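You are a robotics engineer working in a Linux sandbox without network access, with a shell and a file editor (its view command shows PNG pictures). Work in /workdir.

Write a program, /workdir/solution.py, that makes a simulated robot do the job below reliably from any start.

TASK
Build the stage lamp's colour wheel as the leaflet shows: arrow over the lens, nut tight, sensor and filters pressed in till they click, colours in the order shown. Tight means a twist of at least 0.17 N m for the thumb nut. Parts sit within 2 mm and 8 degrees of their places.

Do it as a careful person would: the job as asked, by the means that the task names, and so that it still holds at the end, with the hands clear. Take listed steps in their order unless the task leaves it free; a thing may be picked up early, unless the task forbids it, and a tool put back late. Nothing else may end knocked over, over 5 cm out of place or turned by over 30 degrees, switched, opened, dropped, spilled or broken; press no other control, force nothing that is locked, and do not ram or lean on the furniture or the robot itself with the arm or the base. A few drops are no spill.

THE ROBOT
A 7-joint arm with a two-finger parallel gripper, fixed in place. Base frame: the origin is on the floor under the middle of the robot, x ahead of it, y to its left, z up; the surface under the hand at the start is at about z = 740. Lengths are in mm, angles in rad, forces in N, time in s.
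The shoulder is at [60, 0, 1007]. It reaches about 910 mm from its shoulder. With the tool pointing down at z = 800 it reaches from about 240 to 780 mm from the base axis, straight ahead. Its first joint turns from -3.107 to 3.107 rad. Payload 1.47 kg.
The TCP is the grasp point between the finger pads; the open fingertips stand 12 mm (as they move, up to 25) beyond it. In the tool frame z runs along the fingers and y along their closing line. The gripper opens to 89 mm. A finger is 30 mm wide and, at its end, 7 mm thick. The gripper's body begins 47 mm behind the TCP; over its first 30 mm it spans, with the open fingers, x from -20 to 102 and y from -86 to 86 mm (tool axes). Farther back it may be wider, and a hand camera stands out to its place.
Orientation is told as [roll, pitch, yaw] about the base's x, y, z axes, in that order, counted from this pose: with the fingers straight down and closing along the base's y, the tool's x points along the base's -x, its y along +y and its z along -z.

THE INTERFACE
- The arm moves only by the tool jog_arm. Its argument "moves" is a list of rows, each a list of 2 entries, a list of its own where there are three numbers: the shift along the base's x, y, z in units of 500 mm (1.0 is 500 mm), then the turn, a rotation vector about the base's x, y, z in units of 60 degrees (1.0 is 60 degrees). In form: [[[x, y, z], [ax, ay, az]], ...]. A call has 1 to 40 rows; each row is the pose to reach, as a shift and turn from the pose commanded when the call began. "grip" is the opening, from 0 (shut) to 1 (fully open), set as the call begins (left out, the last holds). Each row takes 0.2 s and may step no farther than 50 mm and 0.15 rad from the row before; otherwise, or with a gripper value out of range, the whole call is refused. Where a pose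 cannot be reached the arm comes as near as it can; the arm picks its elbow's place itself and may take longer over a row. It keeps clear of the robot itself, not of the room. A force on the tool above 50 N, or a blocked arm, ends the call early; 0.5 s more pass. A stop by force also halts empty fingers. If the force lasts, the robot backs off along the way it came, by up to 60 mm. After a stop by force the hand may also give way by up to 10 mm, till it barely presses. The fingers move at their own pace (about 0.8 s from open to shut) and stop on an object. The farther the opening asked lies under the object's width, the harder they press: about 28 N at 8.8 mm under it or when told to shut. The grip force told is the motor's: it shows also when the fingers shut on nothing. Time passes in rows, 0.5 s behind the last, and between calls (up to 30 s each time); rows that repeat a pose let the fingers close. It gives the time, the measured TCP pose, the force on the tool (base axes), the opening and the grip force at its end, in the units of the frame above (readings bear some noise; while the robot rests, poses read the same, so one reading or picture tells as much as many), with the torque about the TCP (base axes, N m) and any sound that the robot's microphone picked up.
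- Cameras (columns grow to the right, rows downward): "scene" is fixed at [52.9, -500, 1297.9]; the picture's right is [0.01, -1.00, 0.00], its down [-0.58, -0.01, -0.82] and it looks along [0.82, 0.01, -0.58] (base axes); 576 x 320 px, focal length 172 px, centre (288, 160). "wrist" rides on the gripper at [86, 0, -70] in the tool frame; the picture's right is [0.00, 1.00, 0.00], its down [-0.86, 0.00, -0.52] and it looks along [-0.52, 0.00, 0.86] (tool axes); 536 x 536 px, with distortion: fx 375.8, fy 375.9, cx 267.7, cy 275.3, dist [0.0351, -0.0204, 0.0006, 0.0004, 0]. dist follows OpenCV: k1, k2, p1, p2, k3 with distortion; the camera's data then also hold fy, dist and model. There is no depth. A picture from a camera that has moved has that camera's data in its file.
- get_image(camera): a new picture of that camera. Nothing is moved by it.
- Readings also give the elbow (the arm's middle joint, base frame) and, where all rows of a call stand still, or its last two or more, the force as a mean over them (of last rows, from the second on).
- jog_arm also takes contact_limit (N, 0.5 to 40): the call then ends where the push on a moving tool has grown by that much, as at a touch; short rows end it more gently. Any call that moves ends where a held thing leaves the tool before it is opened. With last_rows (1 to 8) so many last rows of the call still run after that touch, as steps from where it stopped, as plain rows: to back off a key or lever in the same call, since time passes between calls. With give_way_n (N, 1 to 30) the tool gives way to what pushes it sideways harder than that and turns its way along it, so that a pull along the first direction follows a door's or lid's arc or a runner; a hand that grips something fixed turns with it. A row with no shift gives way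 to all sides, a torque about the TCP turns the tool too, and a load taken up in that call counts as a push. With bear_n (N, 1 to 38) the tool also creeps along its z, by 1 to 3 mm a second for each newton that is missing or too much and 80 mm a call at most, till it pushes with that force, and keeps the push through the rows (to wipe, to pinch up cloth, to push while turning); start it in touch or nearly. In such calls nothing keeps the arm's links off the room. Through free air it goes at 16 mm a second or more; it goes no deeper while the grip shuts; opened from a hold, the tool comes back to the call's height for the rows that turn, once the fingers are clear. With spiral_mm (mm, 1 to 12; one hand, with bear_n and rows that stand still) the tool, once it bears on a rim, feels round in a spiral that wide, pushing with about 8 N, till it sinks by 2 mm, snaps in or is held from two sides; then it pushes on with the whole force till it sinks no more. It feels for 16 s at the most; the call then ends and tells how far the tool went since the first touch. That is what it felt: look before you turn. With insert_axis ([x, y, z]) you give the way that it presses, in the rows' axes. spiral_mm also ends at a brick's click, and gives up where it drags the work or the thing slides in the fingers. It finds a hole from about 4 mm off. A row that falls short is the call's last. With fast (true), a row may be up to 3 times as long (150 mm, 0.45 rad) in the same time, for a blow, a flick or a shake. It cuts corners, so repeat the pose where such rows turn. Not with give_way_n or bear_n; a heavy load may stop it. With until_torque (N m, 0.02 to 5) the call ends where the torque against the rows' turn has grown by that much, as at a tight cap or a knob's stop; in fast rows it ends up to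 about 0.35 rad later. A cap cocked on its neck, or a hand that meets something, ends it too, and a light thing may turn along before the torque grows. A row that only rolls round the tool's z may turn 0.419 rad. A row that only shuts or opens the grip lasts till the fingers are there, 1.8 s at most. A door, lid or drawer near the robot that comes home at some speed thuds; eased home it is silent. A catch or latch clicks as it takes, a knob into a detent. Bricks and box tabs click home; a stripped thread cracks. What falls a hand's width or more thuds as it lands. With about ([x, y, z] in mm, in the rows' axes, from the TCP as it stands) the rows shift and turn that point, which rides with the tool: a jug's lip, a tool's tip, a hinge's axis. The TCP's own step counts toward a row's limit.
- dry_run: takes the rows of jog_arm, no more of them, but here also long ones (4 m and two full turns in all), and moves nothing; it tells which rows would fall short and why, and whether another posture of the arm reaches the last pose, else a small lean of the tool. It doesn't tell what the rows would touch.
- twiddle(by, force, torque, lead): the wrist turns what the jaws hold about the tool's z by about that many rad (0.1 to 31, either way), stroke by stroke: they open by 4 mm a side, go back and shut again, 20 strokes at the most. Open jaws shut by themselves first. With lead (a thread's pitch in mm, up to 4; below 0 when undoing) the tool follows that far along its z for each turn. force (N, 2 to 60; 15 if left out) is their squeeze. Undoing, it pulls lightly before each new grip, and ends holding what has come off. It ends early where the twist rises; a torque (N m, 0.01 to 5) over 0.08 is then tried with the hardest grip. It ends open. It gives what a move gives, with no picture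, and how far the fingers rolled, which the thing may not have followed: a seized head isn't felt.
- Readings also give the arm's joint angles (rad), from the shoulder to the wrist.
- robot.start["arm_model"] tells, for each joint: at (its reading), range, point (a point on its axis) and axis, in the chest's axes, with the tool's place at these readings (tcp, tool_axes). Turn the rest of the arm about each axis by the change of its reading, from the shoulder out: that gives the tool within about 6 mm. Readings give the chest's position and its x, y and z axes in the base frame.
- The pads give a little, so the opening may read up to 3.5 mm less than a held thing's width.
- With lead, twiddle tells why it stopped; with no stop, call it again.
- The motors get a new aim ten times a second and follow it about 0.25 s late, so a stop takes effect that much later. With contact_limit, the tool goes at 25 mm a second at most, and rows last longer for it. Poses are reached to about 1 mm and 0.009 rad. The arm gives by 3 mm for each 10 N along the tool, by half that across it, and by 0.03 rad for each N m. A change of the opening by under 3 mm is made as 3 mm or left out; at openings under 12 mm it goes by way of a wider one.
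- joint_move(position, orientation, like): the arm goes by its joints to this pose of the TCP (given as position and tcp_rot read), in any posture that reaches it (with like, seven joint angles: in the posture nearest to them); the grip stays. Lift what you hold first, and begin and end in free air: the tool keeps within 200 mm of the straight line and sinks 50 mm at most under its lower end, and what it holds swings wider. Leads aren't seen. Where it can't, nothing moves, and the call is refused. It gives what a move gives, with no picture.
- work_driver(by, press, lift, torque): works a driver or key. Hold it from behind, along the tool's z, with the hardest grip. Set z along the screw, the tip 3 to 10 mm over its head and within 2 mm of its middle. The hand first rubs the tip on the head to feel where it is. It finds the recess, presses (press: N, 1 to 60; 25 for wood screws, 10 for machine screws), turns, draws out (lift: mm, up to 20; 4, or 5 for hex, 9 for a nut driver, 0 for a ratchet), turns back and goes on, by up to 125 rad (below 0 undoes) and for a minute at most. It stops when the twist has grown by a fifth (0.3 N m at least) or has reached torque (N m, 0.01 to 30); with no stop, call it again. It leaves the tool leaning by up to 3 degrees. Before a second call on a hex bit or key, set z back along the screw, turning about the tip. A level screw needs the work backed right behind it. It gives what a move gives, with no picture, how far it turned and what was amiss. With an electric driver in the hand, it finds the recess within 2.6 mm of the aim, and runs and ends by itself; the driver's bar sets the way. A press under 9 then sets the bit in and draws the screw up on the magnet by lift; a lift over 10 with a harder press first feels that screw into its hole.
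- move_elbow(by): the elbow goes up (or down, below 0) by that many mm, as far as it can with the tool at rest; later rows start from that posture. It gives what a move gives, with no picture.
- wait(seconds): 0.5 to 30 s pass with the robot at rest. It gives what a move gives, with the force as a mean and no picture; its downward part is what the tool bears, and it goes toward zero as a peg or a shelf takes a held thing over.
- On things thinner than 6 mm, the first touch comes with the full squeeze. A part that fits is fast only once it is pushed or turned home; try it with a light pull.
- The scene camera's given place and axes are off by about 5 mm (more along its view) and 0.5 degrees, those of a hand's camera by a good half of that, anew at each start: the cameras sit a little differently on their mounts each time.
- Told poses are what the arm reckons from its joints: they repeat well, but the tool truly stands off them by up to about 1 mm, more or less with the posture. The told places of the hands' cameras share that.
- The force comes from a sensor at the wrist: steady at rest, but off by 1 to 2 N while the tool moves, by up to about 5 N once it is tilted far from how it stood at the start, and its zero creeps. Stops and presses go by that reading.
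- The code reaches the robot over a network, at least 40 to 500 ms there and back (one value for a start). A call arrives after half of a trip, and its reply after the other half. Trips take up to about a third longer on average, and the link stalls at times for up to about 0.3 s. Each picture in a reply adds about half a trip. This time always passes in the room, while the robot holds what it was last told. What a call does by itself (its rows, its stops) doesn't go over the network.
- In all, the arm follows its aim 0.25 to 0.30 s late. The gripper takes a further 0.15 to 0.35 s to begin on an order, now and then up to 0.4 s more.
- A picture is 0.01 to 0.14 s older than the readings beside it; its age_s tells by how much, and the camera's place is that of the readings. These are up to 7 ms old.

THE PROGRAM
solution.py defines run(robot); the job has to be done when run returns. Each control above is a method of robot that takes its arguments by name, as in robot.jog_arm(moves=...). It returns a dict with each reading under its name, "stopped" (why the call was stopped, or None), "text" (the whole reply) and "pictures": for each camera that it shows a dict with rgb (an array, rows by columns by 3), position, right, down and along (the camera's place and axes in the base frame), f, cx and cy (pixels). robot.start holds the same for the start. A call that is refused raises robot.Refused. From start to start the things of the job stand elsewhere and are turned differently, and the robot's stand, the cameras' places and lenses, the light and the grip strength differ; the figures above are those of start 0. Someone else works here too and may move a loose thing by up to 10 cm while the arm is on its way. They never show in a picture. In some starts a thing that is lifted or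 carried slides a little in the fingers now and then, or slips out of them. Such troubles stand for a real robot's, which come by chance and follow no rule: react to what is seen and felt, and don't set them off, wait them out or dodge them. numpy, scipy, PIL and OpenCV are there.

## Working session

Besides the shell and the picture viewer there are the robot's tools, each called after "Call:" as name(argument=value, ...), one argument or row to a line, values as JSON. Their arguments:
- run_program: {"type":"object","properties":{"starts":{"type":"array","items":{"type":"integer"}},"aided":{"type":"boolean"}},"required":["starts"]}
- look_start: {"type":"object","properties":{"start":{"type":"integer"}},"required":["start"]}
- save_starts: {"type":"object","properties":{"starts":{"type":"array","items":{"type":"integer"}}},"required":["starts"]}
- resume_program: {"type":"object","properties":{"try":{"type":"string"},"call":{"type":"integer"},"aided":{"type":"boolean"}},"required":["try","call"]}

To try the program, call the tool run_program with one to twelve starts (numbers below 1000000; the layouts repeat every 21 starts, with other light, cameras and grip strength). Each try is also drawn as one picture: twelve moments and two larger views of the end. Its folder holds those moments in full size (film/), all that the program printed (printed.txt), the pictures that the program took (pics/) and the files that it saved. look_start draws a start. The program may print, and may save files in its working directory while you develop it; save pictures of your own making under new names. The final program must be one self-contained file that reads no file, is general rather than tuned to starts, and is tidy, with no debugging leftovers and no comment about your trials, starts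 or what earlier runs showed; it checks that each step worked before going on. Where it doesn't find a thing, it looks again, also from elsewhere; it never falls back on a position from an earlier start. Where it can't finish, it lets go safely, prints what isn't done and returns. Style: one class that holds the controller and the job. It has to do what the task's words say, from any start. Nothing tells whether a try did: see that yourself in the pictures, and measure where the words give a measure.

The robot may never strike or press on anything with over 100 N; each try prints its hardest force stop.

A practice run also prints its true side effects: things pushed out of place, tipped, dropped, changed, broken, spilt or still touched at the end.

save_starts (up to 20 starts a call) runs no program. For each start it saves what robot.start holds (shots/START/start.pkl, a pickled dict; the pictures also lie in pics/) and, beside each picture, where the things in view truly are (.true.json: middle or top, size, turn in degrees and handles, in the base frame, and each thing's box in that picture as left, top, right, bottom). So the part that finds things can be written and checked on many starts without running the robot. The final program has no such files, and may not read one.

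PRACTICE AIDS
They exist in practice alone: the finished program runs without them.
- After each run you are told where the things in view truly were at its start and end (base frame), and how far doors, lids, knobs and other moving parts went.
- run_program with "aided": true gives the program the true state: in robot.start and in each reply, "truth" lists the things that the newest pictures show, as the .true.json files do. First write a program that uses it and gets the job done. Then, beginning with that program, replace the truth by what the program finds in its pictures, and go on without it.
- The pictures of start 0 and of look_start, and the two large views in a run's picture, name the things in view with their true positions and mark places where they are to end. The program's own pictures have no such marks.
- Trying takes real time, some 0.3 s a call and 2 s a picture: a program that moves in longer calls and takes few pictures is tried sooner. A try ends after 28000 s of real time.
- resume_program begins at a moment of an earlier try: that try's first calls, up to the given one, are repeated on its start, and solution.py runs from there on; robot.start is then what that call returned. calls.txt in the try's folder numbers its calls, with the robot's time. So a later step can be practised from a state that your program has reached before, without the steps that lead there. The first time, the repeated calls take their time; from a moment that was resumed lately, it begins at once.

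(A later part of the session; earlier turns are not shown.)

```bash
cd /workdir && sed -n 1031,1531p solution.py
```

```text
            fits += self.try_poses(name, views, guesses, (12, 10, 10, 8, 6, 4))
        return distinct(fits + [(0.0, spot[:4], SHAPES[kind_of(name), "upright"])], 1)[0]

    def search(self, name, thoroughness):
        """Looks for a part: round the place where it was last, then over more and more of the table."""
        spots = [self.poses.pop(name, self.poses["plate"])]
        best = self.examine(name, spots[0])
        for count, stations in enumerate([SURVEY, WIDE_SURVEY]):
            if best[0] > (0.74 if count >= thoroughness else 0.88):
                break
            for _, spot, _ in self.traces_of(name, self.survey(stations)):
                if len(spots) < 3 + 2 * count and best[0] < 0.88 and all(apart(spot, other) > 50 for other in spots):
                    spots.append(spot)
                    best = max(best, self.examine(name, spot), key=lambda fit: fit[0])
        share, self.poses[name], self.shapes[name] = best
        if share < (0.63 if thoroughness < 2 else 0.45):
            raise Mishap(f"the {name} is nowhere in sight")

    # ------------------------------------------------------------ taking and setting down

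    def on_table(self, name):
        return is_level(self.poses[name]) and self.poses[name][2] < self.table + 1

    def choose_grip(self, name, grips):
        """The roomiest, plainest grip that the arm can reach and that is unlike those that failed, or None."""
        rated = []
        for grip in grips:
            place, axes = grip_pose(self.poses[name], grip)
            twist = self.twist(place, axes)
            if twist > (0.2 if grip.lean == TIPPING_LEAN else 0.9 if grip.lean else 2.5):
                continue
            closed = hand_points(grip.width) @ axes.T + place
            if min(closed[:, 2].min() - self.table, self.clearance(closed, without=name)) < 0.3:
                continue
            merit = -grip.drawback - twist * (0.7 + 6 * abs(grip.lean)) - sum(
                12 * np.exp(-2 * np.linalg.norm(turn_of(axes @ other.T)) - np.linalg.norm(place - at) / 15)
                for at, other in self.failed_grips)
            for spare in (8.0, 4.0) if grip.width else (0.0,):
                room = self.hand_clearance(place, axes, grip.width + 2 * spare, without=name)
                if room > 0.5:
                    rated.append((merit + min(room, 6) + 0.4 * spare, grip.width + 2 * spare, grip, place, axes))
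        for _, opening, grip, place, axes in sorted(rated, key=lambda r: -r[0]):
            if self.reaches(place, axes):
                grip.opening = opening
                return grip
        return None

    def locate(self, name, view):
        """Measures in a close view where and how a loose part rests."""
        expected, on_table = self.poses[name], self.on_table(name)
        starts = [] if on_table else [(expected, self.shapes[name])]
        for shape in lookalikes(self.shapes[name]) if on_table else []:
            span, reach = (260, 130) if shape in LAID_OUT else (80, 25)
            hits = [(score, pose) for score, seen, pose in detect(view, shape, expected[2], expected, span)
                    if seen == name and apart(pose, expected) < reach]
            if not hits:
                continue
            pose = max(hits, key=lambda hit: hit[0])[1]
            if shape is DISC:
                starts += [(find_arrow(view, pose), shape)]
            elif shape.round:
                starts += [(np.r_[pose[:3], expected[3]], shape)]
            else:
                starts += [(start, shape) for start in (pose, pose + [0, 0, 0, PI]) if identify(view, shape, start)]
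        fits = []
        for start, shape in starts:
            pose, share = fit_pose([view], shape, start)
            as_expected = shape is self.shapes[name] and abs(wrap(pose[3] - expected[3])) < PI / 2
            fits.append((share + 0.07 * as_expected, pose, shape))
        if not any(share > (0.55 if on_table else 0.45) for share, _, _ in fits):
            raise Mishap(f"the {name} is not where it was")
        _, self.poses[name], self.shapes[name] = max(fits, key=lambda fit: fit[0])

    def approach(self, name, grips):
        """Brings the fingertips to a part for one of these grips; gives that grip, or None if none can be used."""
        grip, expected, shape = self.choose_grip(name, grips), self.poses[name], self.shapes[name]
        if grip is None:
            return None
        if abs(self.reply["joint angles"][2]) > 1.1:
            self.regroup()
        place, axes = grip_pose(expected, grip)
        self.failed_grips.append((place, axes))
        self.travel(hover(place, axes), axes, gap=grip.opening)
        self.locate(name, self.look())
        pose = self.poses[name]
        if self.shapes[name] is not shape or apart(pose, expected) > 6 or abs(wrap(pose[3] - expected[3])) > 0.2:
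            self.failed_grips.pop()
            raise Outdated
        (place, axes), (origin, own_axes) = grip_pose(pose, grip), frame_of(pose)
        way = UP if grip.plumb else own_axes[:, 2]
        depth = ((carry(shape.hull, pose) - origin) @ way).max() - grip.point[2]
        above = place + way * (depth + 6)
        self.move(above, axes)
        self.settle(above)
        if not self.move(place, step=4, contact_limit=5) and np.linalg.norm(self.place - place) > min(depth - 4, 5):
            raise Mishap(f"something is in the way at the {name}")
        return grip

    def grasp(self, name, grips):
        """Closes the fingers on a part by one of these grips; tells whether any of them could be used."""
        grip = self.approach(name, grips)
        if grip is None:
            return False
        self.set_gap(grip.width - 10)
        if abs(self.gap - grip.width + 1) > 3.5:
            raise Mishap(f"the fingers missed the {name}")
        origin, own_axes = frame_of(self.poses[name])
        self.failed_grips = []
        self.held = SimpleNamespace(name=name, origin=(origin - self.place) @ self.axes * [1, 0, 1],
                                    axes=self.axes.T @ own_axes, hull=self.shapes[name].hull, grip=grip, gap=self.gap)
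        return True

    def drag_disc(self):
        """Hooks the shut fingers into one of the disc's holes and draws it nearer; tells whether it could."""
        inward = self.azimuth(self.poses["disc"]) + PI
        yaw = inward - self.poses["disc"][3]
        hooks = [make_grip(hole + UP, 0.0, yaw, lean)
                 for hole in HOLES.values() if hole @ heading(yaw) > 0.7 * HOLE_CIRCLE for lean in LEANS[-3:]]
        if self.approach("disc", hooks) is None:
            return False
        pose = self.poses["disc"]
        length = np.clip(apart(pose, self.shoulder) - 820, 40, 120)
        ways = [heading(inward + angle) * length / np.cos(angle) for angle in (0, -0.4, 0.4, -0.8, 0.8)]
        way = max(ways, key=lambda w: min(self.clearance(carry(DISC.hull, pose) + w, without="disc"), 10))
        start = self.place
        self.move(self.aim[0] + way, step=5, contact_limit=10)
        pose[:2] += (self.place - start)[:2]
        self.failed_grips = []
        self.rise(40)
        return True

    def tool_for(self, pose):
        """The tool's place and axes that bring the held part to a pose."""
        origin, own_axes = frame_of(pose)
        axes = own_axes @ self.held.axes.T
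        return origin - axes @ self.held.origin, axes

    def release(self, spare=8.0):
        self.held = None
        self.set_gap(self.gap + 2 * spare)

    def find_room(self, yaw=None, then=None):
        """A pose on bare table for the held part, turned by yaw from the arm's line or as suits the wrist.

        The hand must have room to put it there, and then to take it by another grip.
        """
        if yaw is None:
            closing_line = self.held.axes[1]
            yaw = -PI / 2 - np.arctan2(closing_line[1], closing_line[0])
        size = np.abs(self.held.hull[:, :2]).max()
        for spot in self.free_spots(max(size + 20, 45), self.place):
            pose = np.r_[spot, self.azimuth(spot) + yaw]
            poses = [self.tool_for(pose)] + ([grip_pose(pose, then)] if then else [])
            if all(self.hand_clearance(*p, self.gap + 20) > 15 and self.reaches(*p) for p in poses):
                return pose
        raise Mishap(f"there is no room for the {self.held.name}")

    def set_down(self, pose):
        """Lowers the held part onto the table and lets go."""
        name, (place, axes) = self.held.name, self.tool_for(pose)
        self.travel(place + UP * 20, axes)
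        self.move(place - UP * 6, step=2, contact_limit=3)
        self.poses[name] = pose
        self.release()
        self.move(hover(self.aim[0], axes))

    def bring_near(self, name):
        """Moves a part to a free place on the table where it can be taken from straight above."""
        if not self.grasp(name, makeshift_grips(self.shapes[name], self.poses[name])):
            if name == "disc" and self.on_table(name) and self.drag_disc():
                return
            raise Mishap(f"the {name} cannot be reached")
        if not self.on_table(name):
            if not self.rise(12, step=3, contact_limit=4):
                self.clicked = self.is_seated(name, within=6)
                self.release()
                raise Mishap(f"the {name} is fast where it is")
            # It may hang askew.
            self.held.hull = np.vstack([self.held.hull, self.held.hull - UP * 14])
        self.set_down(self.find_room())

    def tip_up(self, name):
        """Takes a part one step on towards standing: within reach, in line with the arm, or a quarter turn up."""
        shape, pose = self.shapes[name], self.poses[name]
        x, width, origin, axes, lie = shape.tipping
        tipping = make_grip((x, 0, shape.floor), width, 0.0, TIPPING_LEAN)
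        if shape.round:
            pose[3] = self.azimuth(pose) + PI
        if self.on_table(name) and self.grasp(name, [tipping]):
            held, self.shapes[name] = self.held, SHAPES[shape.kind, lie]
            held.origin, held.axes = held.origin + held.axes @ origin, held.axes @ axes
            held.hull = self.shapes[name].hull
            self.set_down(self.find_room())
        elif self.on_table(name) and not self.failed_grips and self.grasp(
                name, [grip for grip in grips_on(shape) if abs(wrap(grip.yaw)) < 2]):
            self.set_down(self.find_room(PI, tipping))
        else:
            self.bring_near(name)

    # ------------------------------------------------------------ the job

    def seat(self, name):
        """The pose in which a part is home."""
        plate = self.poses["plate"]
        point = HOLES[name] + UP * FLANGE_TOP if name in WHEEL else dict(
            barrel=(0, LENS_Y, PLATE_TOP), sensor=(SOCKET_X, 0, PLATE_TOP), disc=(0, 0, FLANGE_TOP),
            collar=(0, 0, FLANGE_TOP + HUB_TOP), nut=(0, 0, FLANGE_TOP + HUB_TOP + ROUND["collar"][2]))[name]
        return np.r_[carry(point, plate), plate[3]]

    def is_seated(self, name, within=2.2):
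        pose, seat, shape = self.poses[name], self.seat(name), self.shapes[name]
        askew = 0 if shape.round else wrap(2 * (pose[3] - seat[3])) / 2 if name == "sensor" else wrap(pose[3] - seat[3])
        return (shape.lie == "upright" and np.linalg.norm(pose[:3] - seat[:3]) < within
                and np.abs([askew, *pose[4:]]).max() < np.radians(6))

    def final_yaw(self, name, grip):
        """The tool's yaw at the seat, or None where the wrist cannot turn that far."""
        seat = self.seat(name)
        middle = self.azimuth(seat) + PI
        if name in ("sensor", "disc"):
            yaws = [seat[3] + grip.yaw]
        elif name in WHEEL:
            yaws = seat[3] + np.arctan2(HOLES[name][1], HOLES[name][0]) + np.array(ENDWISE)
        elif name == "barrel":
            yaws = seat[3] + np.array(ENDWISE)
        else:
            yaws = [middle]
        yaw = min(yaws, key=lambda y: abs(wrap(y - middle)))
        return yaw if abs(wrap(yaw - middle)) < 2.3 else None

    def mounting_grips(self, name):
        return [grip for grip in grips_on(self.shapes[name]) if self.final_yaw(name, grip) is not None]

    def seat_for(self, name, grip):
        """A part's seat, with a round part turned as suits the hand."""
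        seat = self.seat(name)
        return np.r_[seat[:3], self.final_yaw(name, grip) - grip.yaw] if self.shapes[name].round else seat

    def wheel_outline(self):
        """The mounted disc as it looks now (rim, empty holes, filters), and the solids that hide parts of it."""
        outline = [DISC_FACE] + [FILTER.outline[::2] + [x, y, 0, 0, 0, 0, 0] if name in self.fitted
                                 else circle(HOLE_RADIUS, DISC_TOP, x, y, sign=1, step=3)
                                 for name, (x, y, _) in HOLES.items()]
        tall = HUB_TOP + sum(ROUND[name][2] for name in ("collar", "nut") if name in self.fitted)
        solids = [FILTER.hull + HOLES[name] for name in WHEEL if name in self.fitted]
        return np.vstack(outline), solids + [cylinder(16, DISC_TOP, tall)]

    def track_plate(self, view):
        """Measures the plate by its own marks, or by the disc once that is mounted. Gives how far it had moved."""
        mounted = "disc" in self.fitted
        outline, solids = self.wheel_outline() if mounted else (PLATE_MARKS, [MOTOR_BODY])
        raised, spread = np.array([0, 0, FLANGE_TOP * mounted, 0]), [5, 5, 1e-3, 0.2]
        known = self.poses["plate"] + raised
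        pose, share = fit_outline([(view, outline)], frame_of, known, spread, solids=solids)
        if share < 0.45:
            _, pose = match_outline(view, lambda yaw: outline, known[2], known, 480, 2.0,
                                    known[3] + np.radians(np.arange(-60, 61, 3)))[0]
            pose, share = fit_outline([(view, outline)], frame_of, find_arrow(view, pose) if mounted else pose,
                                      spread, solids=solids)
        if share < 0.45:
            raise Mishap("the motor plate is not where it was")
        self.poses["plate"] = pose - raised
        self.poses.update({name: self.seat(name) for name in self.fitted})
        return apart(pose, known)

    def fit_held(self, view, start, spread, reaches):
        """How the held part shows against where it is thought to be, as a shift (mm) and a turn (1/100 rad)."""
        held, shape, (place, axes) = self.held, self.shapes[self.held.name], tool_frame(view)
        if shape is not DISC:
            view = SimpleNamespace(**{**vars(view), "clear": np.ones_like(view.clear)})

        def frame(v):
            return place + axes @ (held.origin + v[:3]), axes @ turn(v[3:] / 100) @ held.axes

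        spread = [*spread, 1e-3 if shape.round else 2.0]
        return fit_outline([(view, edges_of(view, shape, *frame(start)))], frame, start, spread, reaches)

    def memorise_held(self):
        """Notes how the part looks in the fingers before it is lifted."""
        held = self.held
        held.looks, held.share = self.fit_held(self.look(), np.zeros(6), (1.5, 1, 0.7, 0.03, 0.3), (8, 5, 3, 2))
        if held.share < 0.5 or np.abs(held.looks[:3]).max() > 3.5:
            self.release()
            raise Mishap(f"the {held.name} is gripped off its middle")

    def measure_slide(self, view):
        """Measures how far the part has slid along the fingers, and blanks it out of the view."""
        held, (place, axes), spread = self.held, tool_frame(view), (0.05, 0.5, 3, 1e-3, 1e-3)
        _, share = self.fit_held(view, held.looks, (0.05, 0.5, 0.05, 1e-3, 1e-3), (4, 2.5, 2))
        fits = [self.fit_held(view, held.looks + [0, 0, z, 0, 0, 0], spread, (6, 4, 2.5, 2)) for z in range(-6, 12, 3)]
        looks, best = max(fits, key=lambda fit: fit[1])
        slide = (looks - held.looks) * (best > share + 0.2)
        held.origin, held.axes = held.origin + slide[:3], turn(slide[3:] / 100) @ held.axes
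        if best < min(0.5, 0.6 * held.share) or slide[2] < -1.5:
            raise Mishap(f"the {held.name} sits askew in the fingers")
        view.clear &= 1 - silhouette(view, (held.hull @ held.axes.T + held.origin) @ axes.T + place)

    def fetch(self, name):
        """Gets a part to stand upright on the table within reach, and takes it from straight above."""
        for _ in range(16):
            with suppress(Outdated):
                if self.shapes[name].tipping:
                    self.tip_up(name)
                elif self.on_table(name) and self.grasp(name, self.mounting_grips(name)):
                    return
                else:
                    self.bring_near(name)
        raise Mishap(f"the {name} cannot be taken from above")

    def return_to(self, name):
        """Brings the open fingers round a part that is at its seat already."""
        grip = self.mounting_grips(name)[0]
        place, axes = grip_pose(self.seat_for(name, grip), grip)
        self.travel(np.r_[place[:2], self.table + 175], axes, gap=grip.width + 8)
        self.track_plate(self.look())
        place, axes = grip_pose(self.seat_for(name, grip), grip)
        above = place + UP * (self.shapes[name].top + 6)
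        self.move(above, axes)
        self.settle(above)
        if not self.move(place + UP * 2, step=3, contact_limit=4):
            raise Mishap(f"something is in the way at the {name}")

    def insert(self, name):
        """Lowers the held part onto its seat."""
        seat = self.seat(name)[2] - self.table
        on_shaft = name in ("disc", "collar", "nut")
        entry = SHAFT_TOP if on_shaft else dict(barrel=RING_TOP, sensor=SOCKET_TOP).get(name, FLANGE_TOP + DISC_TOP)
        over, near = UP * ((150 if name == "disc" else 112) - seat), UP * (entry + 6 - seat)
        # The nut comes to rest on its thread, and the sensor and the filters on their catches.
        short = 7.0 if name == "nut" else 2.4 if name == "sensor" or name in WHEEL else 1.5
        self.memorise_held()
        for _ in range(3):
            place, axes = self.tool_for(self.seat_for(name, self.held.grip))
            self.travel(place + over - axes[:, 0] * (95 if name == "disc" else 10), axes)
            view = self.look()
            self.measure_slide(view)
            if self.track_plate(view) > 8:
                continue
            place, axes = self.tool_for(self.seat_for(name, self.held.grip))
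            self.move(place + over, axes)
            self.move(place + near)
            self.settle(place + near)
            for limit, enough in ((3, short - 0.5), (6, short)):
                self.move_to_height(place[2] - 3, step=1.5, contact_limit=limit)
                if self.place[2] - place[2] <= enough:
                    return
            self.nudge([0, 0, 0], 5, bear_n=6, spiral_mm=3)
            self.move(self.place, axes)
            if self.place[2] - place[2] <= short:
                return
            self.move(place + over)
        raise Mishap(f"the {name} does not go into its place")

    def press(self, name):
        """Presses a part from above, harder and harder, until it clicks."""
        top = self.seat(name)[:3] + UP * self.shapes[name].top
        gap = 13 if name in WHEEL else 0
        above = top + UP * (tip_length(gap) + 7)
        self.move_to_height(above[2])
        self.set_gap(gap)
        self.settle(above)
        self.move(above - UP * 10, step=1.5, contact_limit=3)
        proud = self.place[2] - tip_length(self.gap) - top[2]
        if not self.stopped or proud > 4.5:
            raise Mishap(f"the {name} is not felt in its place")
        idle, inward, leant, force = self.force, -heading(self.azimuth(top)), np.zeros(3), 0
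        while not self.clicked and force < 38:
            # The arm's give would push the fingers outwards as the force grows.
            shift = 1.3 * inward + 0.2 * (self.force - idle) * [1, 1, 0]
            force, leant = min(force + 6.5, 38), leant + shift
            self.nudge(shift, 5, bear_n=force)
        if not self.clicked:
            self.nudge(-3 * UP, 3)
        self.nudge(UP * 0.6 * force - leant, 3)
        self.rise(12)
        if not self.clicked:
            raise Mishap(f"the {name} did not click")

    def centre_collar(self):
        """The collar has play on the shaft; shifts it until it shows in the middle."""
        self.set_gap(2 * ROUND["collar"][0] - 10)
        for _ in range(4):
            view = self.look()
            self.track_plate(view)
            seat = self.seat("collar")
            pose, share = fit_pose([view], self.shapes["collar"], seat)
            if share < 0.45 or apart(pose, seat) < 0.8:
                return
            self.move(self.aim[0] + (seat - pose)[:3])

    def withstands(self, torque):
        """Turns the nut on with the hardest grip; tells whether the twist rose to this torque."""
        self.unwind()
        self.set_gap(0)
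        rows = [[[0, 0, 0], [0, 0, -0.0175 * k * 3 / PI]] for k in range(1, 31)]
        self.note(self.robot.jog_arm(moves=rows, until_torque=torque))
        self.aim = (self.place, self.axes)
        risen = "torque" in self.stopped
        self.set_gap(36)
        return risen

    def tighten(self):
        """Runs the nut down its thread and tightens it."""
        rolled = 0.0
        while rolled < 70:
            self.note(self.robot.twiddle(by=20 if rolled < 40 else 6, force=15, torque=TIGHT, lead=1.0))
            self.aim = (self.place, self.axes)
            if self.gap < 15:
                raise Mishap("the nut has come off the shaft")
            rolled += max(self.reply["fingers rolled"], 5.0)
            if (self.stopped or rolled > 40) and (self.withstands(TIGHT) or self.withstands(TIGHT_ENOUGH)):
                return
        raise Mishap("the nut does not get tight")

    def check(self, name):
        """Looks whether a part sits in its place."""
        shape = self.shapes[name]
        self.move_to_height(self.table + (175 if name in ("disc", "collar", "nut") else 150))
        self.set_gap(70)
        view = self.look()
        if name != "disc":
            with suppress(Mishap):
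                self.track_plate(view)
        seat = self.seat(name)
        self.poses[name], share = fit_pose([view], shape, find_arrow(view, seat) if name == "disc" else seat)
        # The disc hides the plate, which may have given a little under it.
        if share < 0.45 or not self.is_seated(name, within=5 if name == "disc" else 2.2):
            raise Mishap(f"the {name} is not seen in its place")

    def fit(self, name, attempt):
        """One step of the leaflet. After a mishap, a part at its seat is by turns finished there or taken out."""
        if attempt or name not in self.poses:
            self.search(name, thoroughness=(attempt - 1) % 4)
        if self.is_seated(name, within=6) and (attempt % 2 or self.clicked):
            self.return_to(name)
        else:
            self.fetch(name)
            self.insert(name)
        self.held, self.poses[name] = None, self.seat(name)
        if name == "collar":
            self.centre_collar()
        if name == "nut":
            self.tighten()
        else:
            self.release(3.0 if name in WHEEL else 6.0)
        if (name == "sensor" or name in WHEEL) and not self.clicked:
            self.press(name)
        self.check(name)
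        self.fitted.append(name)

    def inspect(self):
        """Looks at the finished wheel from above, and gives the filters that do not show in their holes."""
        view = self.survey([self.station_over(self.poses["plate"])])[0]
        self.track_plate(view)
        return [name for name in WHEEL if identify(view, FILTER, self.seat(name)) != name]

    def let_go(self):
        """Puts down what is held, opens the fingers and lifts the hand clear."""
        if self.held:
            with suppress(Mishap):
                self.set_down(self.find_room())
        if self.held:
            with suppress(Mishap):
                self.move_to_height(self.table, step=3, contact_limit=3)
        self.release(4.0)
        self.move_to_height(max(self.aim[0][2], self.table + 150))

    def regroup(self):
        """Brings the arm back into its plain posture, high over the table."""
        self.move_to_height(self.table + 335)
        self.unwind()
        self.swing_to(*self.station_pose(*SURVEY[1]))

    def persist(self, step, *arguments):
        """Tries a step until it works; tells whether it did."""
        self.clicked, self.failed_grips = False, []
        for attempt in range(ATTEMPTS):
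            try:
                if attempt > 1:
                    self.regroup()
                step(*arguments, attempt)
                return True
            except (Mishap, self.robot.Refused) as trouble:
                print(f"Trouble: {trouble}.")
                with suppress(self.robot.Refused):
                    self.let_go()
        return False

    def build(self):
        if not (self.persist(self.prepare) and all(self.persist(self.fit, name) for name in STEPS)):
            print("Not done:", ", ".join(name for name in STEPS if name not in self.fitted))
            return
        try:
            amiss = self.inspect()
            print("Not seen in their holes: " + ", ".join(amiss) if amiss else "The colour wheel is built.")
        except Mishap as trouble:
            print(f"All parts are fitted, but at the last look {trouble}.")


def run(robot):
    ColourWheelBuilder(robot).build()
```

Call:
run_program(
  starts=[71,72,73,74,75,76,77,78,80,81,82,83],
)

```text
start 71: the program ran to its end; ended at 809 s after 449 calls; force stops 0; side effects: none; picture: runs/040_start71/film.png
truly, at the start (base frame, mm): motor plate middle [516.0, 280.0, 786.0], turned -167.0 degrees; lens barrel middle [556.0, -48.0, 755.0], turned -117.0 degrees; wheel disc middle [727.0, 420.0, 749.0], turned -92.0 degrees; clamp collar middle [687.0, 73.0, 744.0], turned 104.0 degrees; wheel sensor middle [419.0, 47.0, 747.0], turned 90.0 degrees; thumb nut middle [453.0, 130.0, 747.0], turned 114.0 degrees; red filter middle [632.0, 145.0, 747.0], turned 144.0 degrees; orange filter middle [396.0, 511.0, 747.0], turned 57.0 degrees; yellow filter middle [568.0, 38.0, 747.0], turned -144.0 degrees; green filter middle [624.0, 539.0, 747.0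], turned 33.0 degrees; teal filter middle [712.0, 222.0, 747.0], turned -149.0 degrees; blue filter middle [706.0, 153.0, 747.0], turned 88.0 degrees; purple filter middle [605.0, -248.0, 747.0], turned 106.0 degrees; pink filter middle [604.0, 425.0, 747.0], turned 40.0 degrees
truly, at the end (base frame, mm): motor plate middle [517.0, 280.0, 786.0], turned -168.0 degrees; lens barrel middle [539.0, 243.0, 764.0], turned -4.0 degrees; wheel disc middle [528.0, 292.0, 804.0], turned -167.0 degrees; clamp collar middle [528.0, 292.0, 817.0], turned 126.0 degrees; wheel sensor middle [438.0, 273.0, 776.0], turned -167.0 degrees; thumb nut middle [528.0, 293.0, 829.0], turned 112.0 degrees; red filter middle [504.0, 246.0, 802.0], turned 106.0 degrees; orange filter middle [480.0, 272.0, 802.0], turned 111.0 degrees; yellow filter middle [478.0, 308.0, 802.0], turned -70.0 degrees; green filter middle [500.0, 336.0, 802.0], turned 25.0 degrees; teal filter middle [535.0, 344.0, 802.0], turned -174.0 degrees; blue filter middle [566.0, 328.0, 802.0], turned 30.0 degrees; purple filter middle [580.0, 295.0, 802.0], turned -142.0 degrees; pink filter middle [569.0, 261.0, 802.0], turned 53.0 degrees; leaflet middle [909.0, 160.0, 873.0], turned -90.0 degrees
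The colour wheel is built.

start 72: the program ran to its end; ended at 2385 s after 921 calls; force stops 0; side effects: none; picture: runs/040_start72/film.png
truly, at the start (base frame, mm): motor plate middle [413.0, 7.0, 786.0], turned 87.0 degrees; lens barrel middle [744.0, -260.0, 755.0], turned -148.0 degrees; wheel disc middle [693.0, 418.0, 749.0], turned 81.0 degrees; clamp collar middle [601.0, -18.0, 744.0], turned -5.0 degrees; wheel sensor middle [570.0, -177.0, 747.0], turned 95.0 degrees; thumb nut middle [597.0, 42.0, 747.0], turned 89.0 degrees; red filter middle [564.0, -71.0, 747.0], turned 16.0 degrees; orange filter middle [607.0, 173.0, 747.0], turned -26.0 degrees; yellow filter middle [644.0, 79.0, 747.0], turned -167.0 degrees; green filter middle [490.0, 321.0, 747.0], turned 105.0 degrees; teal filter middle [712.0, 186.0, 747.0], turned 29.0 degrees; blue filter middle [532.0, 73.0, 747.0], turned -68.0 degrees; purple filter middle [707.0, 101.0, 747.0], turned 68.0 degrees; pink filter middle [565.0, 384.0, 747.0], turned -74.0 degrees
truly, at the end (base frame, mm): motor plate middle [413.0, 7.0, 786.0], turned 87.0 degrees; lens barrel middle [370.0, -4.0, 764.0], turned -81.0 degrees; wheel disc middle [423.0, -7.0, 804.0], turned 88.0 degrees; clamp collar middle [423.0, -7.0, 817.0], turned -6.0 degrees; wheel sensor middle [427.0, 85.0, 776.0], turned 87.0 degrees; thumb nut middle [422.0, -7.0, 829.0], turned -31.0 degrees; red filter middle [384.0, 28.0, 802.0], turned 73.0 degrees; orange filter middle [416.0, 45.0, 802.0], turned -38.0 degrees; yellow filter middle [450.0, 37.0, 802.0], turned 151.0 degrees; green filter middle [472.0, 9.0, 802.0], turned -8.0 degrees; teal filter middle [712.0, 186.0, 747.0],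 turned 29.0 degrees; blue filter middle [532.0, 73.0, 747.0], turned -68.0 degrees; purple filter middle [707.0, 101.0, 747.0], turned 68.0 degrees; pink filter middle [565.0, 384.0, 747.0], turned -75.0 degrees
Trouble: the barrel is not where it was.
Trouble: the barrel is nowhere in sight.
Trouble: the barrel is nowhere in sight.
Trouble: the nut is not where it was.
Trouble: the pink is not where it was.
Trouble: the pink is nowhere in sight.
Trouble: the pink is nowhere in sight.
Trouble: the fingers missed the pink.
Trouble: the pink is not where it was.
Trouble: the pink is nowhere in sight.
Trouble: the pink cannot be reached.
Trouble: the pink cannot be reached.
Trouble: the pink cannot be reached.
Not done: pink, purple, blue, teal

start 73: the program ran to its end; ended at 752 s after 440 calls; force stops 0; side effects: none; picture: runs/040_start73/film.png
truly, at the start (base frame, mm): motor plate middle [537.0, 198.0, 786.0], turned 162.0 degrees; lens barrel middle [563.0, 20.0, 755.0], turned -103.0 degrees; wheel disc middle [473.0, 498.0, 749.0], turned 89.0 degrees; clamp collar middle [650.0, 28.0, 744.0], turned 4.0 degrees; wheel sensor middle [587.0, -96.0, 747.0], turned -32.0 degrees; red filter middle [752.0, -158.0, 747.0], turned -90.0 degrees; orange filter middle [408.0, 380.0, 747.0], turned -80.0 degrees; yellow filter middle [515.0, -183.0, 747.0], turned 65.0 degrees; green filter middle [657.0, -44.0, 747.0], turned 20.0 degrees; teal filter middle [543.0, 363.0, 747.0], turned -73.0 degrees; blue filter middle [411.0, 21.0, 747.0], turned 53.0 degrees; purple filter middle [634.0, -269.0, 747.0], turned 18.0 degrees; pink filter middle [714.0, 202.0, 747.0], turned 14.0 degrees
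truly, at the end (base frame, mm): motor plate middle [538.0, 198.0, 786.0], turned 162.0 degrees; lens barrel middle [538.0, 153.0, 764.0], turned 23.0 degrees; wheel disc middle [554.0, 203.0, 804.0], turned 162.0 degrees; clamp collar middle [555.0, 203.0, 817.0], turned 27.0 degrees; wheel sensor middle [466.0, 232.0, 776.0], turned 162.0 degrees; thumb nut middle [554.0, 203.0, 829.0], turned 84.0 degrees; red filter middle [510.0, 176.0, 802.0], turned -135.0 degrees; orange filter middle [503.0, 211.0, 802.0], turned -49.0 degrees; yellow filter middle [519.0, 242.0, 802.0], turned 126.0 degrees; green filter middle [552.0, 255.0, 802.0], turned 22.0 degrees; teal filter middle [586.0, 244.0, 802.0], turned -152.0 degrees; blue filter middle [605.0, 214.0, 802.0], turned 155.0 degrees; purple filter middle [600.0, 179.0, 802.0], turned 109.0 degrees; pink filter middle [574.0, 155.0, 802.0], turned 6.0 degrees; leaflet middle [871.0, 182.0, 873.0], turned -88.0 degrees
Trouble: the fingers missed the barrel.
The colour wheel is built.

start 74: the program ran to its end; ended at 1116 s after 567 calls; force stops 0; side effects: none; picture: runs/040_start74/film.png
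truly, at the start (base frame, mm): motor plate middle [553.0, 82.0, 786.0], turned 7.0 degrees; lens barrel middle [788.0, 6.0, 755.0], turned -8.0 degrees; wheel disc middle [652.0, 404.0, 749.0], turned 53.0 degrees; clamp collar middle [730.0, -206.0, 744.0], turned 59.0 degrees; wheel sensor middle [692.0, -131.0, 747.0], turned 124.0 degrees; red filter middle [434.0, -153.0, 747.0], turned -83.0 degrees; orange filter middle [719.0, 232.0, 747.0], turned -79.0 degrees; green filter middle [722.0, -29.0, 747.0], turned -3.0 degrees; teal filter middle [572.0, 261.0, 747.0], turned 42.0 degrees; blue filter middle [794.0, -123.0, 747.0], turned 128.0 degrees; purple filter middle [581.0, -82.0, 747.0], turned 12.0 degrees; pink filter middle [787.0, 291.0, 747.0], turned -132.0 degrees
truly, at the end (base frame, mm): motor plate middle [553.0, 81.0, 786.0], turned 7.0 degrees; lens barrel middle [535.0, 122.0, 764.0], turned 86.0 degrees; wheel disc middle [540.0, 69.0, 804.0], turned 8.0 degrees; clamp collar middle [540.0, 69.0, 817.0], turned 86.0 degrees; wheel sensor middle [632.0, 81.0, 776.0], turned 7.0 degrees; thumb nut middle [541.0, 70.0, 829.0], turned 165.0 degrees; red filter middle [568.0, 113.0, 802.0], turned -96.0 degrees; orange filter middle [590.0, 85.0, 802.0], turned -179.0 degrees; yellow filter middle [589.0, 50.0, 802.0], turned 173.0 degrees; green filter middle [565.0, 23.0, 802.0], turned 24.0 degrees; teal filter middle [530.0, 18.0, 802.0], turned 1.0 degrees; blue filter middle [499.0, 37.0, 802.0], turned 82.0 degrees; purple filter middle [489.0, 71.0, 802.0], turned 109.0 degrees; pink filter middle [502.0, 104.0, 802.0], turned -105.0 degrees
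Trouble: the yellow slipped out of the fingers.
Trouble: the blue slipped out of the fingers.
The colour wheel is built.

start 75: the program ran to its end; ended at 816 s after 438 calls; force stops 0; side effects: none; picture: runs/040_start75/film.png
truly, at the start (base frame, mm): motor plate middle [496.0, 146.0, 786.0], turned -165.0 degrees; lens barrel middle [705.0, 243.0, 755.0], turned 10.0 degrees; wheel disc middle [729.0, 442.0, 749.0], turned -82.0 degrees; clamp collar middle [717.0, -98.0, 744.0], turned 160.0 degrees; wheel sensor middle [527.0, -9.0, 747.0], turned -165.0 degrees; thumb nut middle [649.0, 204.0, 747.0], turned -173.0 degrees; red filter middle [606.0, -155.0, 747.0], turned 44.0 degrees; orange filter middle [570.0, 405.0, 747.0], turned -137.0 degrees; yellow filter middle [448.0, -157.0, 747.0], turned -113.0 degrees; green filter middle [658.0, 53.0, 747.0], turned 143.0 degrees; teal filter middle [525.0, 349.0, 747.0], turned -11.0 degrees; blue filter middle [655.0, -25.0, 747.0], turned -178.0 degrees; purple filter middle [459.0, -37.0, 747.0], turned -78.0 degrees; pink filter middle [377.0, 485.0, 747.0], turned -63.0 degrees
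truly, at the end (base frame, mm): motor plate middle [496.0, 146.0, 786.0], turned -165.0 degrees; lens barrel middle [519.0, 108.0, 764.0], turned -88.0 degrees; wheel disc middle [506.0, 158.0, 804.0], turned -165.0 degrees; clamp collar middle [507.0, 158.0, 817.0], turned -171.0 degrees; wheel sensor middle [417.0, 136.0, 776.0], turned -165.0 degrees; thumb nut middle [506.0, 159.0, 829.0], turned 175.0 degrees; red filter middle [484.0, 111.0, 802.0], turned 38.0 degrees; orange filter middle [459.0, 137.0, 802.0], turned 116.0 degrees; yellow filter middle [456.0, 172.0, 802.0], turned -19.0 degrees; green filter middle [477.0, 201.0, 802.0], turned 177.0 degrees; teal filter middle [511.0, 210.0, 802.0], turned -57.0 degrees; blue filter middle [543.0, 195.0, 802.0], turned 137.0 degrees; purple filter middle [558.0, 163.0, 802.0], turned 25.0 degrees; pink filter middle [549.0, 128.0, 802.0], turned -69.0 degrees; leaflet middle [909.0, 110.0, 873.0], turned -90.0 degrees
The colour wheel is built.

start 76: the program ran to its end; ended at 961 s after 498 calls; force stops 0; side effects: none; picture: runs/040_start76/film.png
truly, at the start (base frame, mm): motor plate middle [480.0, 192.0, 786.0], turned -1.0 degrees; lens barrel middle [348.0, 9.0, 755.0], turned -80.0 degrees; wheel disc middle [743.0, 506.0, 749.0], turned -98.0 degrees; clamp collar middle [688.0, 7.0, 744.0], turned 88.0 degrees; wheel sensor middle [628.0, -17.0, 747.0], turned 151.0 degrees; thumb nut middle [320.0, 306.0, 747.0], turned 43.0 degrees; red filter middle [625.0, -73.0, 747.0], turned 173.0 degrees; orange filter middle [463.0, 509.0, 747.0], turned 24.0 degrees; yellow filter middle [701.0, -242.0, 747.0], turned -66.0 degrees; green filter middle [629.0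, 345.0, 747.0], turned -86.0 degrees; teal filter middle [577.0, 478.0, 747.0], turned -84.0 degrees; blue filter middle [668.0, 80.0, 747.0], turned 16.0 degrees; purple filter middle [623.0, -195.0, 747.0], turned 127.0 degrees; pink filter middle [458.0, 44.0, 747.0], turned -79.0 degrees
truly, at the end (base frame, mm): motor plate middle [458.0, 280.0, 786.0], turned -1.0 degrees; lens barrel middle [446.0, 322.0, 764.0], turned 10.0 degrees; wheel disc middle [444.0, 270.0, 804.0], turned 0.0 degrees; clamp collar middle [443.0, 271.0, 817.0], turned -173.0 degrees; wheel sensor middle [537.0, 269.0, 776.0], turned -1.0 degrees; thumb nut middle [445.0, 270.0, 829.0], turned -47.0 degrees; red filter middle [478.0, 309.0, 802.0], turned 142.0 degrees; orange filter middle [496.0, 278.0, 802.0], turned 74.0 degrees; yellow filter middle [489.0, 243.0, 802.0], turned 15.0 degrees; green filter middle [462.0, 221.0, 802.0], turned -97.0 degrees; teal filter middle [426.0, 221.0, 802.0], turned -146.0 degrees; blue filter middle [399.0, 244.0, 802.0], turned 126.0 degrees; purple filter middle [393.0, 279.0, 802.0], turned -132.0 degrees; pink filter middle [411.0, 310.0, 802.0], turned -51.0 degrees
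Trouble: the views of the motor plate do not agree.
The colour wheel is built.

start 77: the program ran to its end; ended at 883 s after 462 calls; force stops 0; side effects: none; picture: runs/040_start77/film.png
truly, at the start (base frame, mm): motor plate middle [410.0, 126.0, 786.0], turned -154.0 degrees; lens barrel middle [646.0, 84.0, 755.0], turned 133.0 degrees; wheel disc middle [724.0, 460.0, 749.0], turned -91.0 degrees; clamp collar middle [635.0, -210.0, 744.0], turned -9.0 degrees; wheel sensor middle [723.0, -148.0, 747.0], turned 93.0 degrees; thumb nut middle [408.0, 373.0, 747.0], turned 3.0 degrees; red filter middle [592.0, -43.0, 747.0], turned 79.0 degrees; orange filter middle [615.0, 323.0, 747.0], turned -170.0 degrees; yellow filter middle [668.0, 254.0, 747.0], turned -8.0 degrees; green filter middle [505.0, 378.0, 747.0], turned 167.0 degrees; teal filter middle [381.0, 488.0, 747.0], turned 15.0 degrees; blue filter middle [503.0, -188.0, 747.0], turned 106.0 degrees; purple filter middle [566.0, 160.0, 747.0], turned -97.0 degrees; pink filter middle [574.0, 232.0, 747.0], turned 133.0 degrees
truly, at the end (base frame, mm): motor plate middle [411.0, 126.0, 786.0], turned -154.0 degrees; lens barrel middle [442.0, 94.0, 764.0], turned 60.0 degrees; wheel disc middle [419.0, 141.0, 804.0], turned -153.0 degrees; clamp collar middle [419.0, 142.0, 817.0], turned 33.0 degrees; wheel sensor middle [336.0, 100.0, 776.0], turned -154.0 degrees; thumb nut middle [418.0, 141.0, 829.0], turned -41.0 degrees; red filter middle [407.0, 91.0, 802.0], turned 65.0 degrees; orange filter middle [377.0, 110.0, 802.0], turned 108.0 degrees; yellow filter middle [367.0, 144.0, 802.0], turned 59.0 degrees; green filter middle [381.0, 177.0,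 802.0], turned 174.0 degrees; teal filter middle [413.0, 193.0, 802.0], turned -28.0 degrees; blue filter middle [447.0, 185.0, 802.0], turned 92.0 degrees; purple filter middle [469.0, 156.0, 802.0], turned -10.0 degrees; pink filter middle [467.0, 121.0, 802.0], turned 178.0 degrees
Trouble: the fingers missed the teal.
The colour wheel is built.

start 78: the program ran to its end; ended at 865 s after 489 calls; force stops 0; side effects: none; picture: runs/040_start78/film.png
truly, at the start (base frame, mm): motor plate middle [545.0, 237.0, 786.0], turned -90.0 degrees; lens barrel middle [484.0, 20.0, 755.0], turned -130.0 degrees; wheel disc middle [722.0, 558.0, 749.0], turned -84.0 degrees; clamp collar middle [590.0, 63.0, 744.0], turned 100.0 degrees; wheel sensor middle [661.0, 30.0, 747.0], turned -100.0 degrees; thumb nut middle [450.0, 439.0, 747.0], turned -7.0 degrees; red filter middle [381.0, 339.0, 747.0], turned 73.0 degrees; orange filter middle [601.0, 466.0, 747.0], turned 131.0 degrees; yellow filter middle [674.0, 155.0, 747.0], turned 97.0 degrees; green filter middle [723.0, 320.0, 747.0], turned 66.0 degrees; teal filter middle [386.0, 221.0, 747.0], turned -82.0 degrees; blue filter middle [588.0, -78.0, 747.0], turned 97.0 degrees; purple filter middle [373.0, 269.0, 747.0], turned 95.0 degrees; pink filter middle [544.0, 395.0, 747.0], turned -171.0 degrees
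truly, at the end (base frame, mm): motor plate middle [545.0, 236.0, 786.0], turned -90.0 degrees; lens barrel middle [587.0, 251.0, 764.0], turned -131.0 degrees; wheel disc middle [536.0, 249.0, 804.0], turned -90.0 degrees; clamp collar middle [535.0, 249.0, 817.0], turned 118.0 degrees; wheel sensor middle [535.0, 158.0, 776.0], turned -90.0 degrees; thumb nut middle [535.0, 250.0, 829.0], turned -37.0 degrees; red filter middle [575.0, 216.0, 802.0], turned 70.0 degrees; orange filter middle [544.0, 198.0, 802.0], turned 101.0 degrees; yellow filter middle [509.0, 205.0, 802.0], turned 57.0 degrees; green filter middle [487.0, 232.0, 802.0], turned 146.0 degrees; teal filter middle [487.0, 268.0, 802.0], turned -43.0 degrees; blue filter middle [510.0, 295.0, 802.0], turned 136.0 degrees; purple filter middle [545.0, 301.0, 802.0], turned 14.0 degrees; pink filter middle [576.0, 283.0, 802.0], turned 98.0 degrees; leaflet middle [859.0, 210.0, 873.0], turned -90.0 degrees
Trouble: the fingers missed the sensor.
The colour wheel is built.

start 80: the program ran to its end; ended at 856 s after 454 calls; force stops 0; side effects: none; picture: runs/040_start80/film.png
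truly, at the start (base frame, mm): motor plate middle [537.0, 88.0, 786.0], turned 23.0 degrees; lens barrel middle [714.0, -203.0, 755.0], turned -140.0 degrees; wheel disc middle [710.0, 363.0, 749.0], turned -80.0 degrees; clamp collar middle [401.0, -64.0, 744.0], turned -77.0 degrees; wheel sensor middle [576.0, 348.0, 747.0], turned 131.0 degrees; red filter middle [573.0, -94.0, 747.0], turned 5.0 degrees; yellow filter middle [697.0, 241.0, 747.0], turned 22.0 degrees; green filter middle [741.0, 186.0, 747.0], turned 101.0 degrees; teal filter middle [562.0, 467.0, 747.0], turned 47.0 degrees; blue filter middle [703.0, -62.0, 747.0], turned -65.0 degrees; purple filter middle [524.0, -134.0, 747.0], turned 7.0 degrees
truly, at the end (base frame, mm): motor plate middle [538.0, 88.0, 786.0], turned 23.0 degrees; lens barrel middle [510.0, 122.0, 764.0], turned 174.0 degrees; wheel disc middle [530.0, 73.0, 804.0], turned 23.0 degrees; clamp collar middle [530.0, 73.0, 817.0], turned -59.0 degrees; wheel sensor middle [614.0, 109.0, 776.0], turned 23.0 degrees; thumb nut middle [529.0, 73.0, 829.0], turned 124.0 degrees; red filter middle [545.0, 123.0, 802.0], turned -3.0 degrees; orange filter middle [573.0, 102.0, 802.0], turned 106.0 degrees; yellow filter middle [581.0, 67.0, 802.0], turned 85.0 degrees; green filter middle [565.0, 35.0, 802.0], turned 124.0 degrees; teal filter middle [532.0, 21.0, 802.0], turned 10.0 degrees; blue filter middle [498.0, 32.0, 802.0], turned -91.0 degrees; purple filter middle [479.0, 62.0, 802.0], turned -52.0 degrees; pink filter middle [483.0, 97.0, 802.0], turned -4.0 degrees
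The colour wheel is built.

start 81: the program ran to its end; ended at 832 s after 448 calls; force stops 0; side effects: none; picture: runs/040_start81/film.png
truly, at the start (base frame, mm): motor plate middle [595.0, 187.0, 786.0], turned -90.0 degrees; lens barrel middle [512.0, -59.0, 755.0], turned -66.0 degrees; wheel disc middle [584.0, 503.0, 749.0], turned -22.0 degrees; clamp collar middle [599.0, 18.0, 744.0], turned 91.0 degrees; wheel sensor middle [395.0, 97.0, 747.0], turned 87.0 degrees; thumb nut middle [540.0, 333.0, 747.0], turned -20.0 degrees; red filter middle [478.0, -189.0, 747.0], turned -58.0 degrees; orange filter middle [400.0, 219.0, 747.0], turned -135.0 degrees; yellow filter middle [733.0, 332.0, 747.0], turned -114.0 degrees; green filter middle [728.0, 54.0, 747.0], turned -149.0 degrees; teal filter middle [711.0, 247.0, 747.0], turned 104.0 degrees; blue filter middle [719.0, 193.0, 747.0], turned -170.0 degrees; purple filter middle [667.0, -27.0, 747.0], turned 103.0 degrees; pink filter middle [538.0, 23.0, 747.0], turned -21.0 degrees
truly, at the end (base frame, mm): motor plate middle [595.0, 186.0, 786.0], turned -90.0 degrees; lens barrel middle [637.0, 201.0, 764.0], turned -56.0 degrees; wheel disc middle [584.0, 199.0, 804.0], turned -90.0 degrees; clamp collar middle [585.0, 200.0, 817.0], turned 111.0 degrees; wheel sensor middle [585.0, 108.0, 776.0], turned -90.0 degrees; thumb nut middle [585.0, 200.0, 829.0], turned -50.0 degrees; red filter middle [624.0, 166.0, 802.0], turned 12.0 degrees; orange filter middle [594.0, 148.0, 802.0], turned -155.0 degrees; yellow filter middle [559.0, 154.0, 802.0], turned -174.0 degrees; green filter middle [535.0, 181.0, 802.0], turned -39.0 degrees; teal filter middle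 [535.0, 217.0, 802.0], turned 154.0 degrees; blue filter middle [558.0, 244.0, 802.0], turned 170.0 degrees; purple filter middle [593.0, 251.0, 802.0], turned 94.0 degrees; pink filter middle [624.0, 233.0, 802.0], turned -67.0 degrees; leaflet middle [909.0, 160.0, 873.0], turned -90.0 degrees
Trouble: the nut is not where it was.
The colour wheel is built.

start 82: the program ran to its end; ended at 750 s after 441 calls; force stops 0; side effects: none; picture: runs/040_start82/film.png
truly, at the start (base frame, mm): motor plate middle [653.0, -5.0, 786.0], turned 18.0 degrees; lens barrel middle [757.0, -164.0, 755.0], turned -12.0 degrees; wheel disc middle [651.0, 435.0, 749.0], turned -12.0 degrees; clamp collar middle [449.0, -82.0, 744.0], turned -63.0 degrees; wheel sensor middle [589.0, -292.0, 747.0], turned -175.0 degrees; thumb nut middle [653.0, 130.0, 747.0], turned 86.0 degrees; red filter middle [663.0, -202.0, 747.0], turned -123.0 degrees; orange filter middle [562.0, 251.0, 747.0], turned 147.0 degrees; yellow filter middle [532.0, -140.0, 747.0], turned 14.0 degrees; green filter middle [678.0, 206.0, 747.0], turned -154.0 degrees; teal filter middle [632.0, 314.0, 747.0], turned -138.0 degrees; purple filter middle [492.0, -222.0, 747.0], turned -44.0 degrees; pink filter middle [488.0, 254.0, 747.0], turned -180.0 degrees
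truly, at the end (base frame, mm): motor plate middle [653.0, -5.0, 786.0], turned 18.0 degrees; lens barrel middle [628.0, 31.0, 764.0], turned -75.0 degrees; wheel disc middle [644.0, -19.0, 804.0], turned 18.0 degrees; clamp collar middle [644.0, -20.0, 817.0], turned -54.0 degrees; wheel sensor middle [731.0, 10.0, 776.0], turned 18.0 degrees; thumb nut middle [643.0, -18.0, 829.0], turned 61.0 degrees; red filter middle [663.0, 29.0, 802.0], turned -124.0 degrees; orange filter middle [690.0, 5.0, 802.0], turned 54.0 degrees; yellow filter middle [694.0, -30.0, 802.0], turned 112.0 degrees; green filter middle [675.0, -60.0, 802.0], turned -136.0 degrees; teal filter middle [642.0, -71.0, 802.0], turned -170.0 degrees; blue filter middle [609.0, -57.0, 802.0], turned 119.0 degrees; purple filter middle [592.0, -26.0, 802.0], turned -96.0 degrees; pink filter middle [600.0, 9.0, 802.0], turned -144.0 degrees; leaflet middle [917.0, 29.0, 873.0], turned -90.0 degrees
The colour wheel is built.

start 83: the program ran to its end; ended at 908 s after 463 calls; force stops 0; side effects: none; picture: runs/040_start83/film.png
truly, at the start (base frame, mm): motor plate middle [592.0, -178.0, 786.0], turned -91.0 degrees; lens barrel middle [438.0, -305.0, 755.0], turned 138.0 degrees; wheel disc middle [704.0, 218.0, 749.0], turned 113.0 degrees; clamp collar middle [570.0, -330.0, 744.0], turned -129.0 degrees; wheel sensor middle [738.0, -468.0, 747.0], turned 54.0 degrees; thumb nut middle [575.0, 14.0, 747.0], turned -153.0 degrees; red filter middle [582.0, -441.0, 747.0], turned -46.0 degrees; orange filter middle [667.0, 28.0, 747.0], turned -47.0 degrees; yellow filter middle [753.0, -142.0, 747.0], turned -5.0 degrees; green filter middle [725.0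, -15.0, 747.0], turned -68.0 degrees; teal filter middle [491.0, 51.0, 747.0], turned 46.0 degrees; blue filter middle [538.0, -535.0, 747.0], turned 51.0 degrees; purple filter middle [634.0, -334.0, 747.0], turned -60.0 degrees; pink filter middle [472.0, -86.0, 747.0], turned -43.0 degrees
truly, at the end (base frame, mm): motor plate middle [592.0, -178.0, 786.0], turned -91.0 degrees; lens barrel middle [634.0, -165.0, 764.0], turned 177.0 degrees; wheel disc middle [582.0, -163.0, 804.0], turned -91.0 degrees; clamp collar middle [582.0, -164.0, 817.0], turned -107.0 degrees; wheel sensor middle [581.0, -256.0, 776.0], turned -91.0 degrees; thumb nut middle [582.0, -164.0, 829.0], turned 170.0 degrees; red filter middle [621.0, -197.0, 802.0], turned 42.0 degrees; orange filter middle [590.0, -215.0, 802.0], turned -34.0 degrees; yellow filter middle [555.0, -208.0, 802.0], turned -36.0 degrees; green filter middle [533.0, -181.0, 802.0], turned -139.0 degrees; teal filter middle [533.0, -145.0, 802.0], turned 105.0 degrees; blue filter middle [557.0, -118.0, 802.0], turned 134.0 degrees; purple filter middle [592.0, -112.0, 802.0], turned -54.0 degrees; pink filter middle [622.0, -131.0, 802.0], turned -83.0 degrees; leaflet middle [909.0, -190.0, 873.0], turned -90.0 degrees
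Trouble: the orange sits askew in the fingers.
The colour wheel is built.
```

View /workdir/runs/040_start72/film.png

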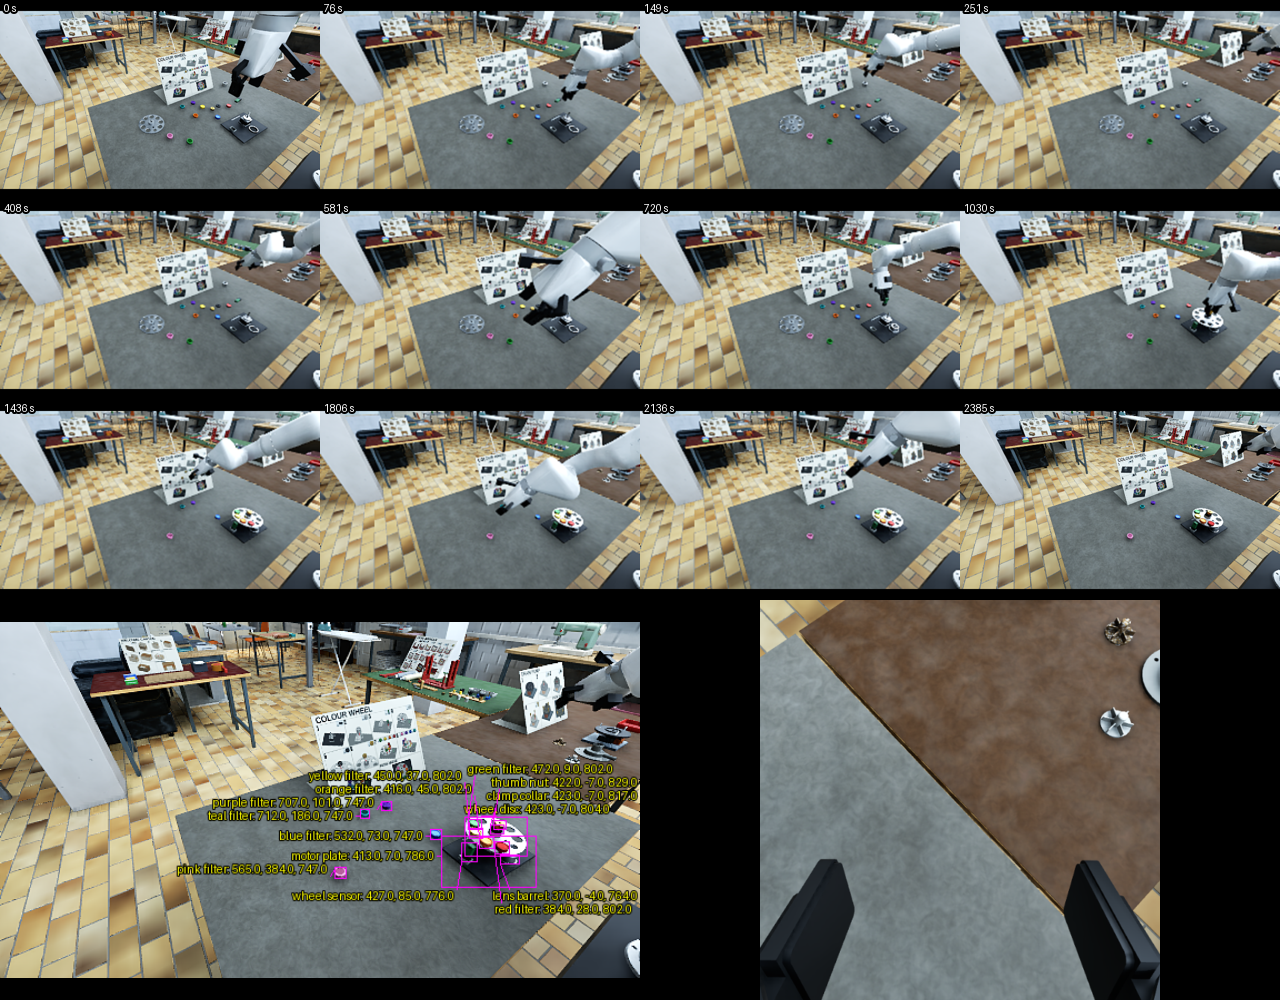

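```bash
cd /workdir && ls; ls src dev tmp | head -120; cat mk.sh; ls runs/040_start72/pics | wc -l; ls runs/040_start72/pics | head -8; head -5 runs/040_start72/calls.txt | cut -c1-250
```

```text
dev
mk.sh
pics
runs
shots
solution.py
src
src_v1
src_v2
src_v3
start0
tmp
dev:
base.py
cut.sh
devtail.py
e1.py
e2.py
e3.py
full.py
kin.py
last.sh
lg.sh
lib.py
mont.py
s.sh
t1.py
t2.py
t3.py
t4.py
t5.py
t6.py
t7.py
vis.py
vm.py
vv.py
x1.py
x2.py
x3.py
x4.py
x5.py

src:
a_head.py
b_vision.py
c_arm.py
d_see.py
e_hand.py
f_job.py
z_run.py

tmp:
a.png
b.png
col.pkl
col.py
col2.py
e.py
ex.py
final_a.py
leaf.py
m.py
m2.py
m3.py
mounts.pkl
off.py
q1.py
q2.py
sub.py
t1.py
t2.py
t3.py
t4.py
t5.py
t6.py
t7.py
t8.py
t9.py
unused.py
v.py
#!/bin/bash
# mk.sh            -> final program ; mk.sh exp.py -> with logging and the given run()
cd /workdir; if [ -n "$1" ]; then cat src/*.py; else cat src/*.py | grep -v "self.debug("; fi > solution.py
if [ -n "$1" ]; then cat dev/devtail.py "$1" >> solution.py; fi
python3 -m py_compile solution.py && rm -rf __pycache__
590
000_scene.json
000_scene.png
000_wrist.json
000_wrist.png
002_wrist.json
002_wrist.png
005_wrist.json
005_wrist.png
1 3.6 s joint_move
2 3.8 s get_image
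3 6.0 s jog_arm
4 6.2 s get_image
5 8.4 s jog_arm
```

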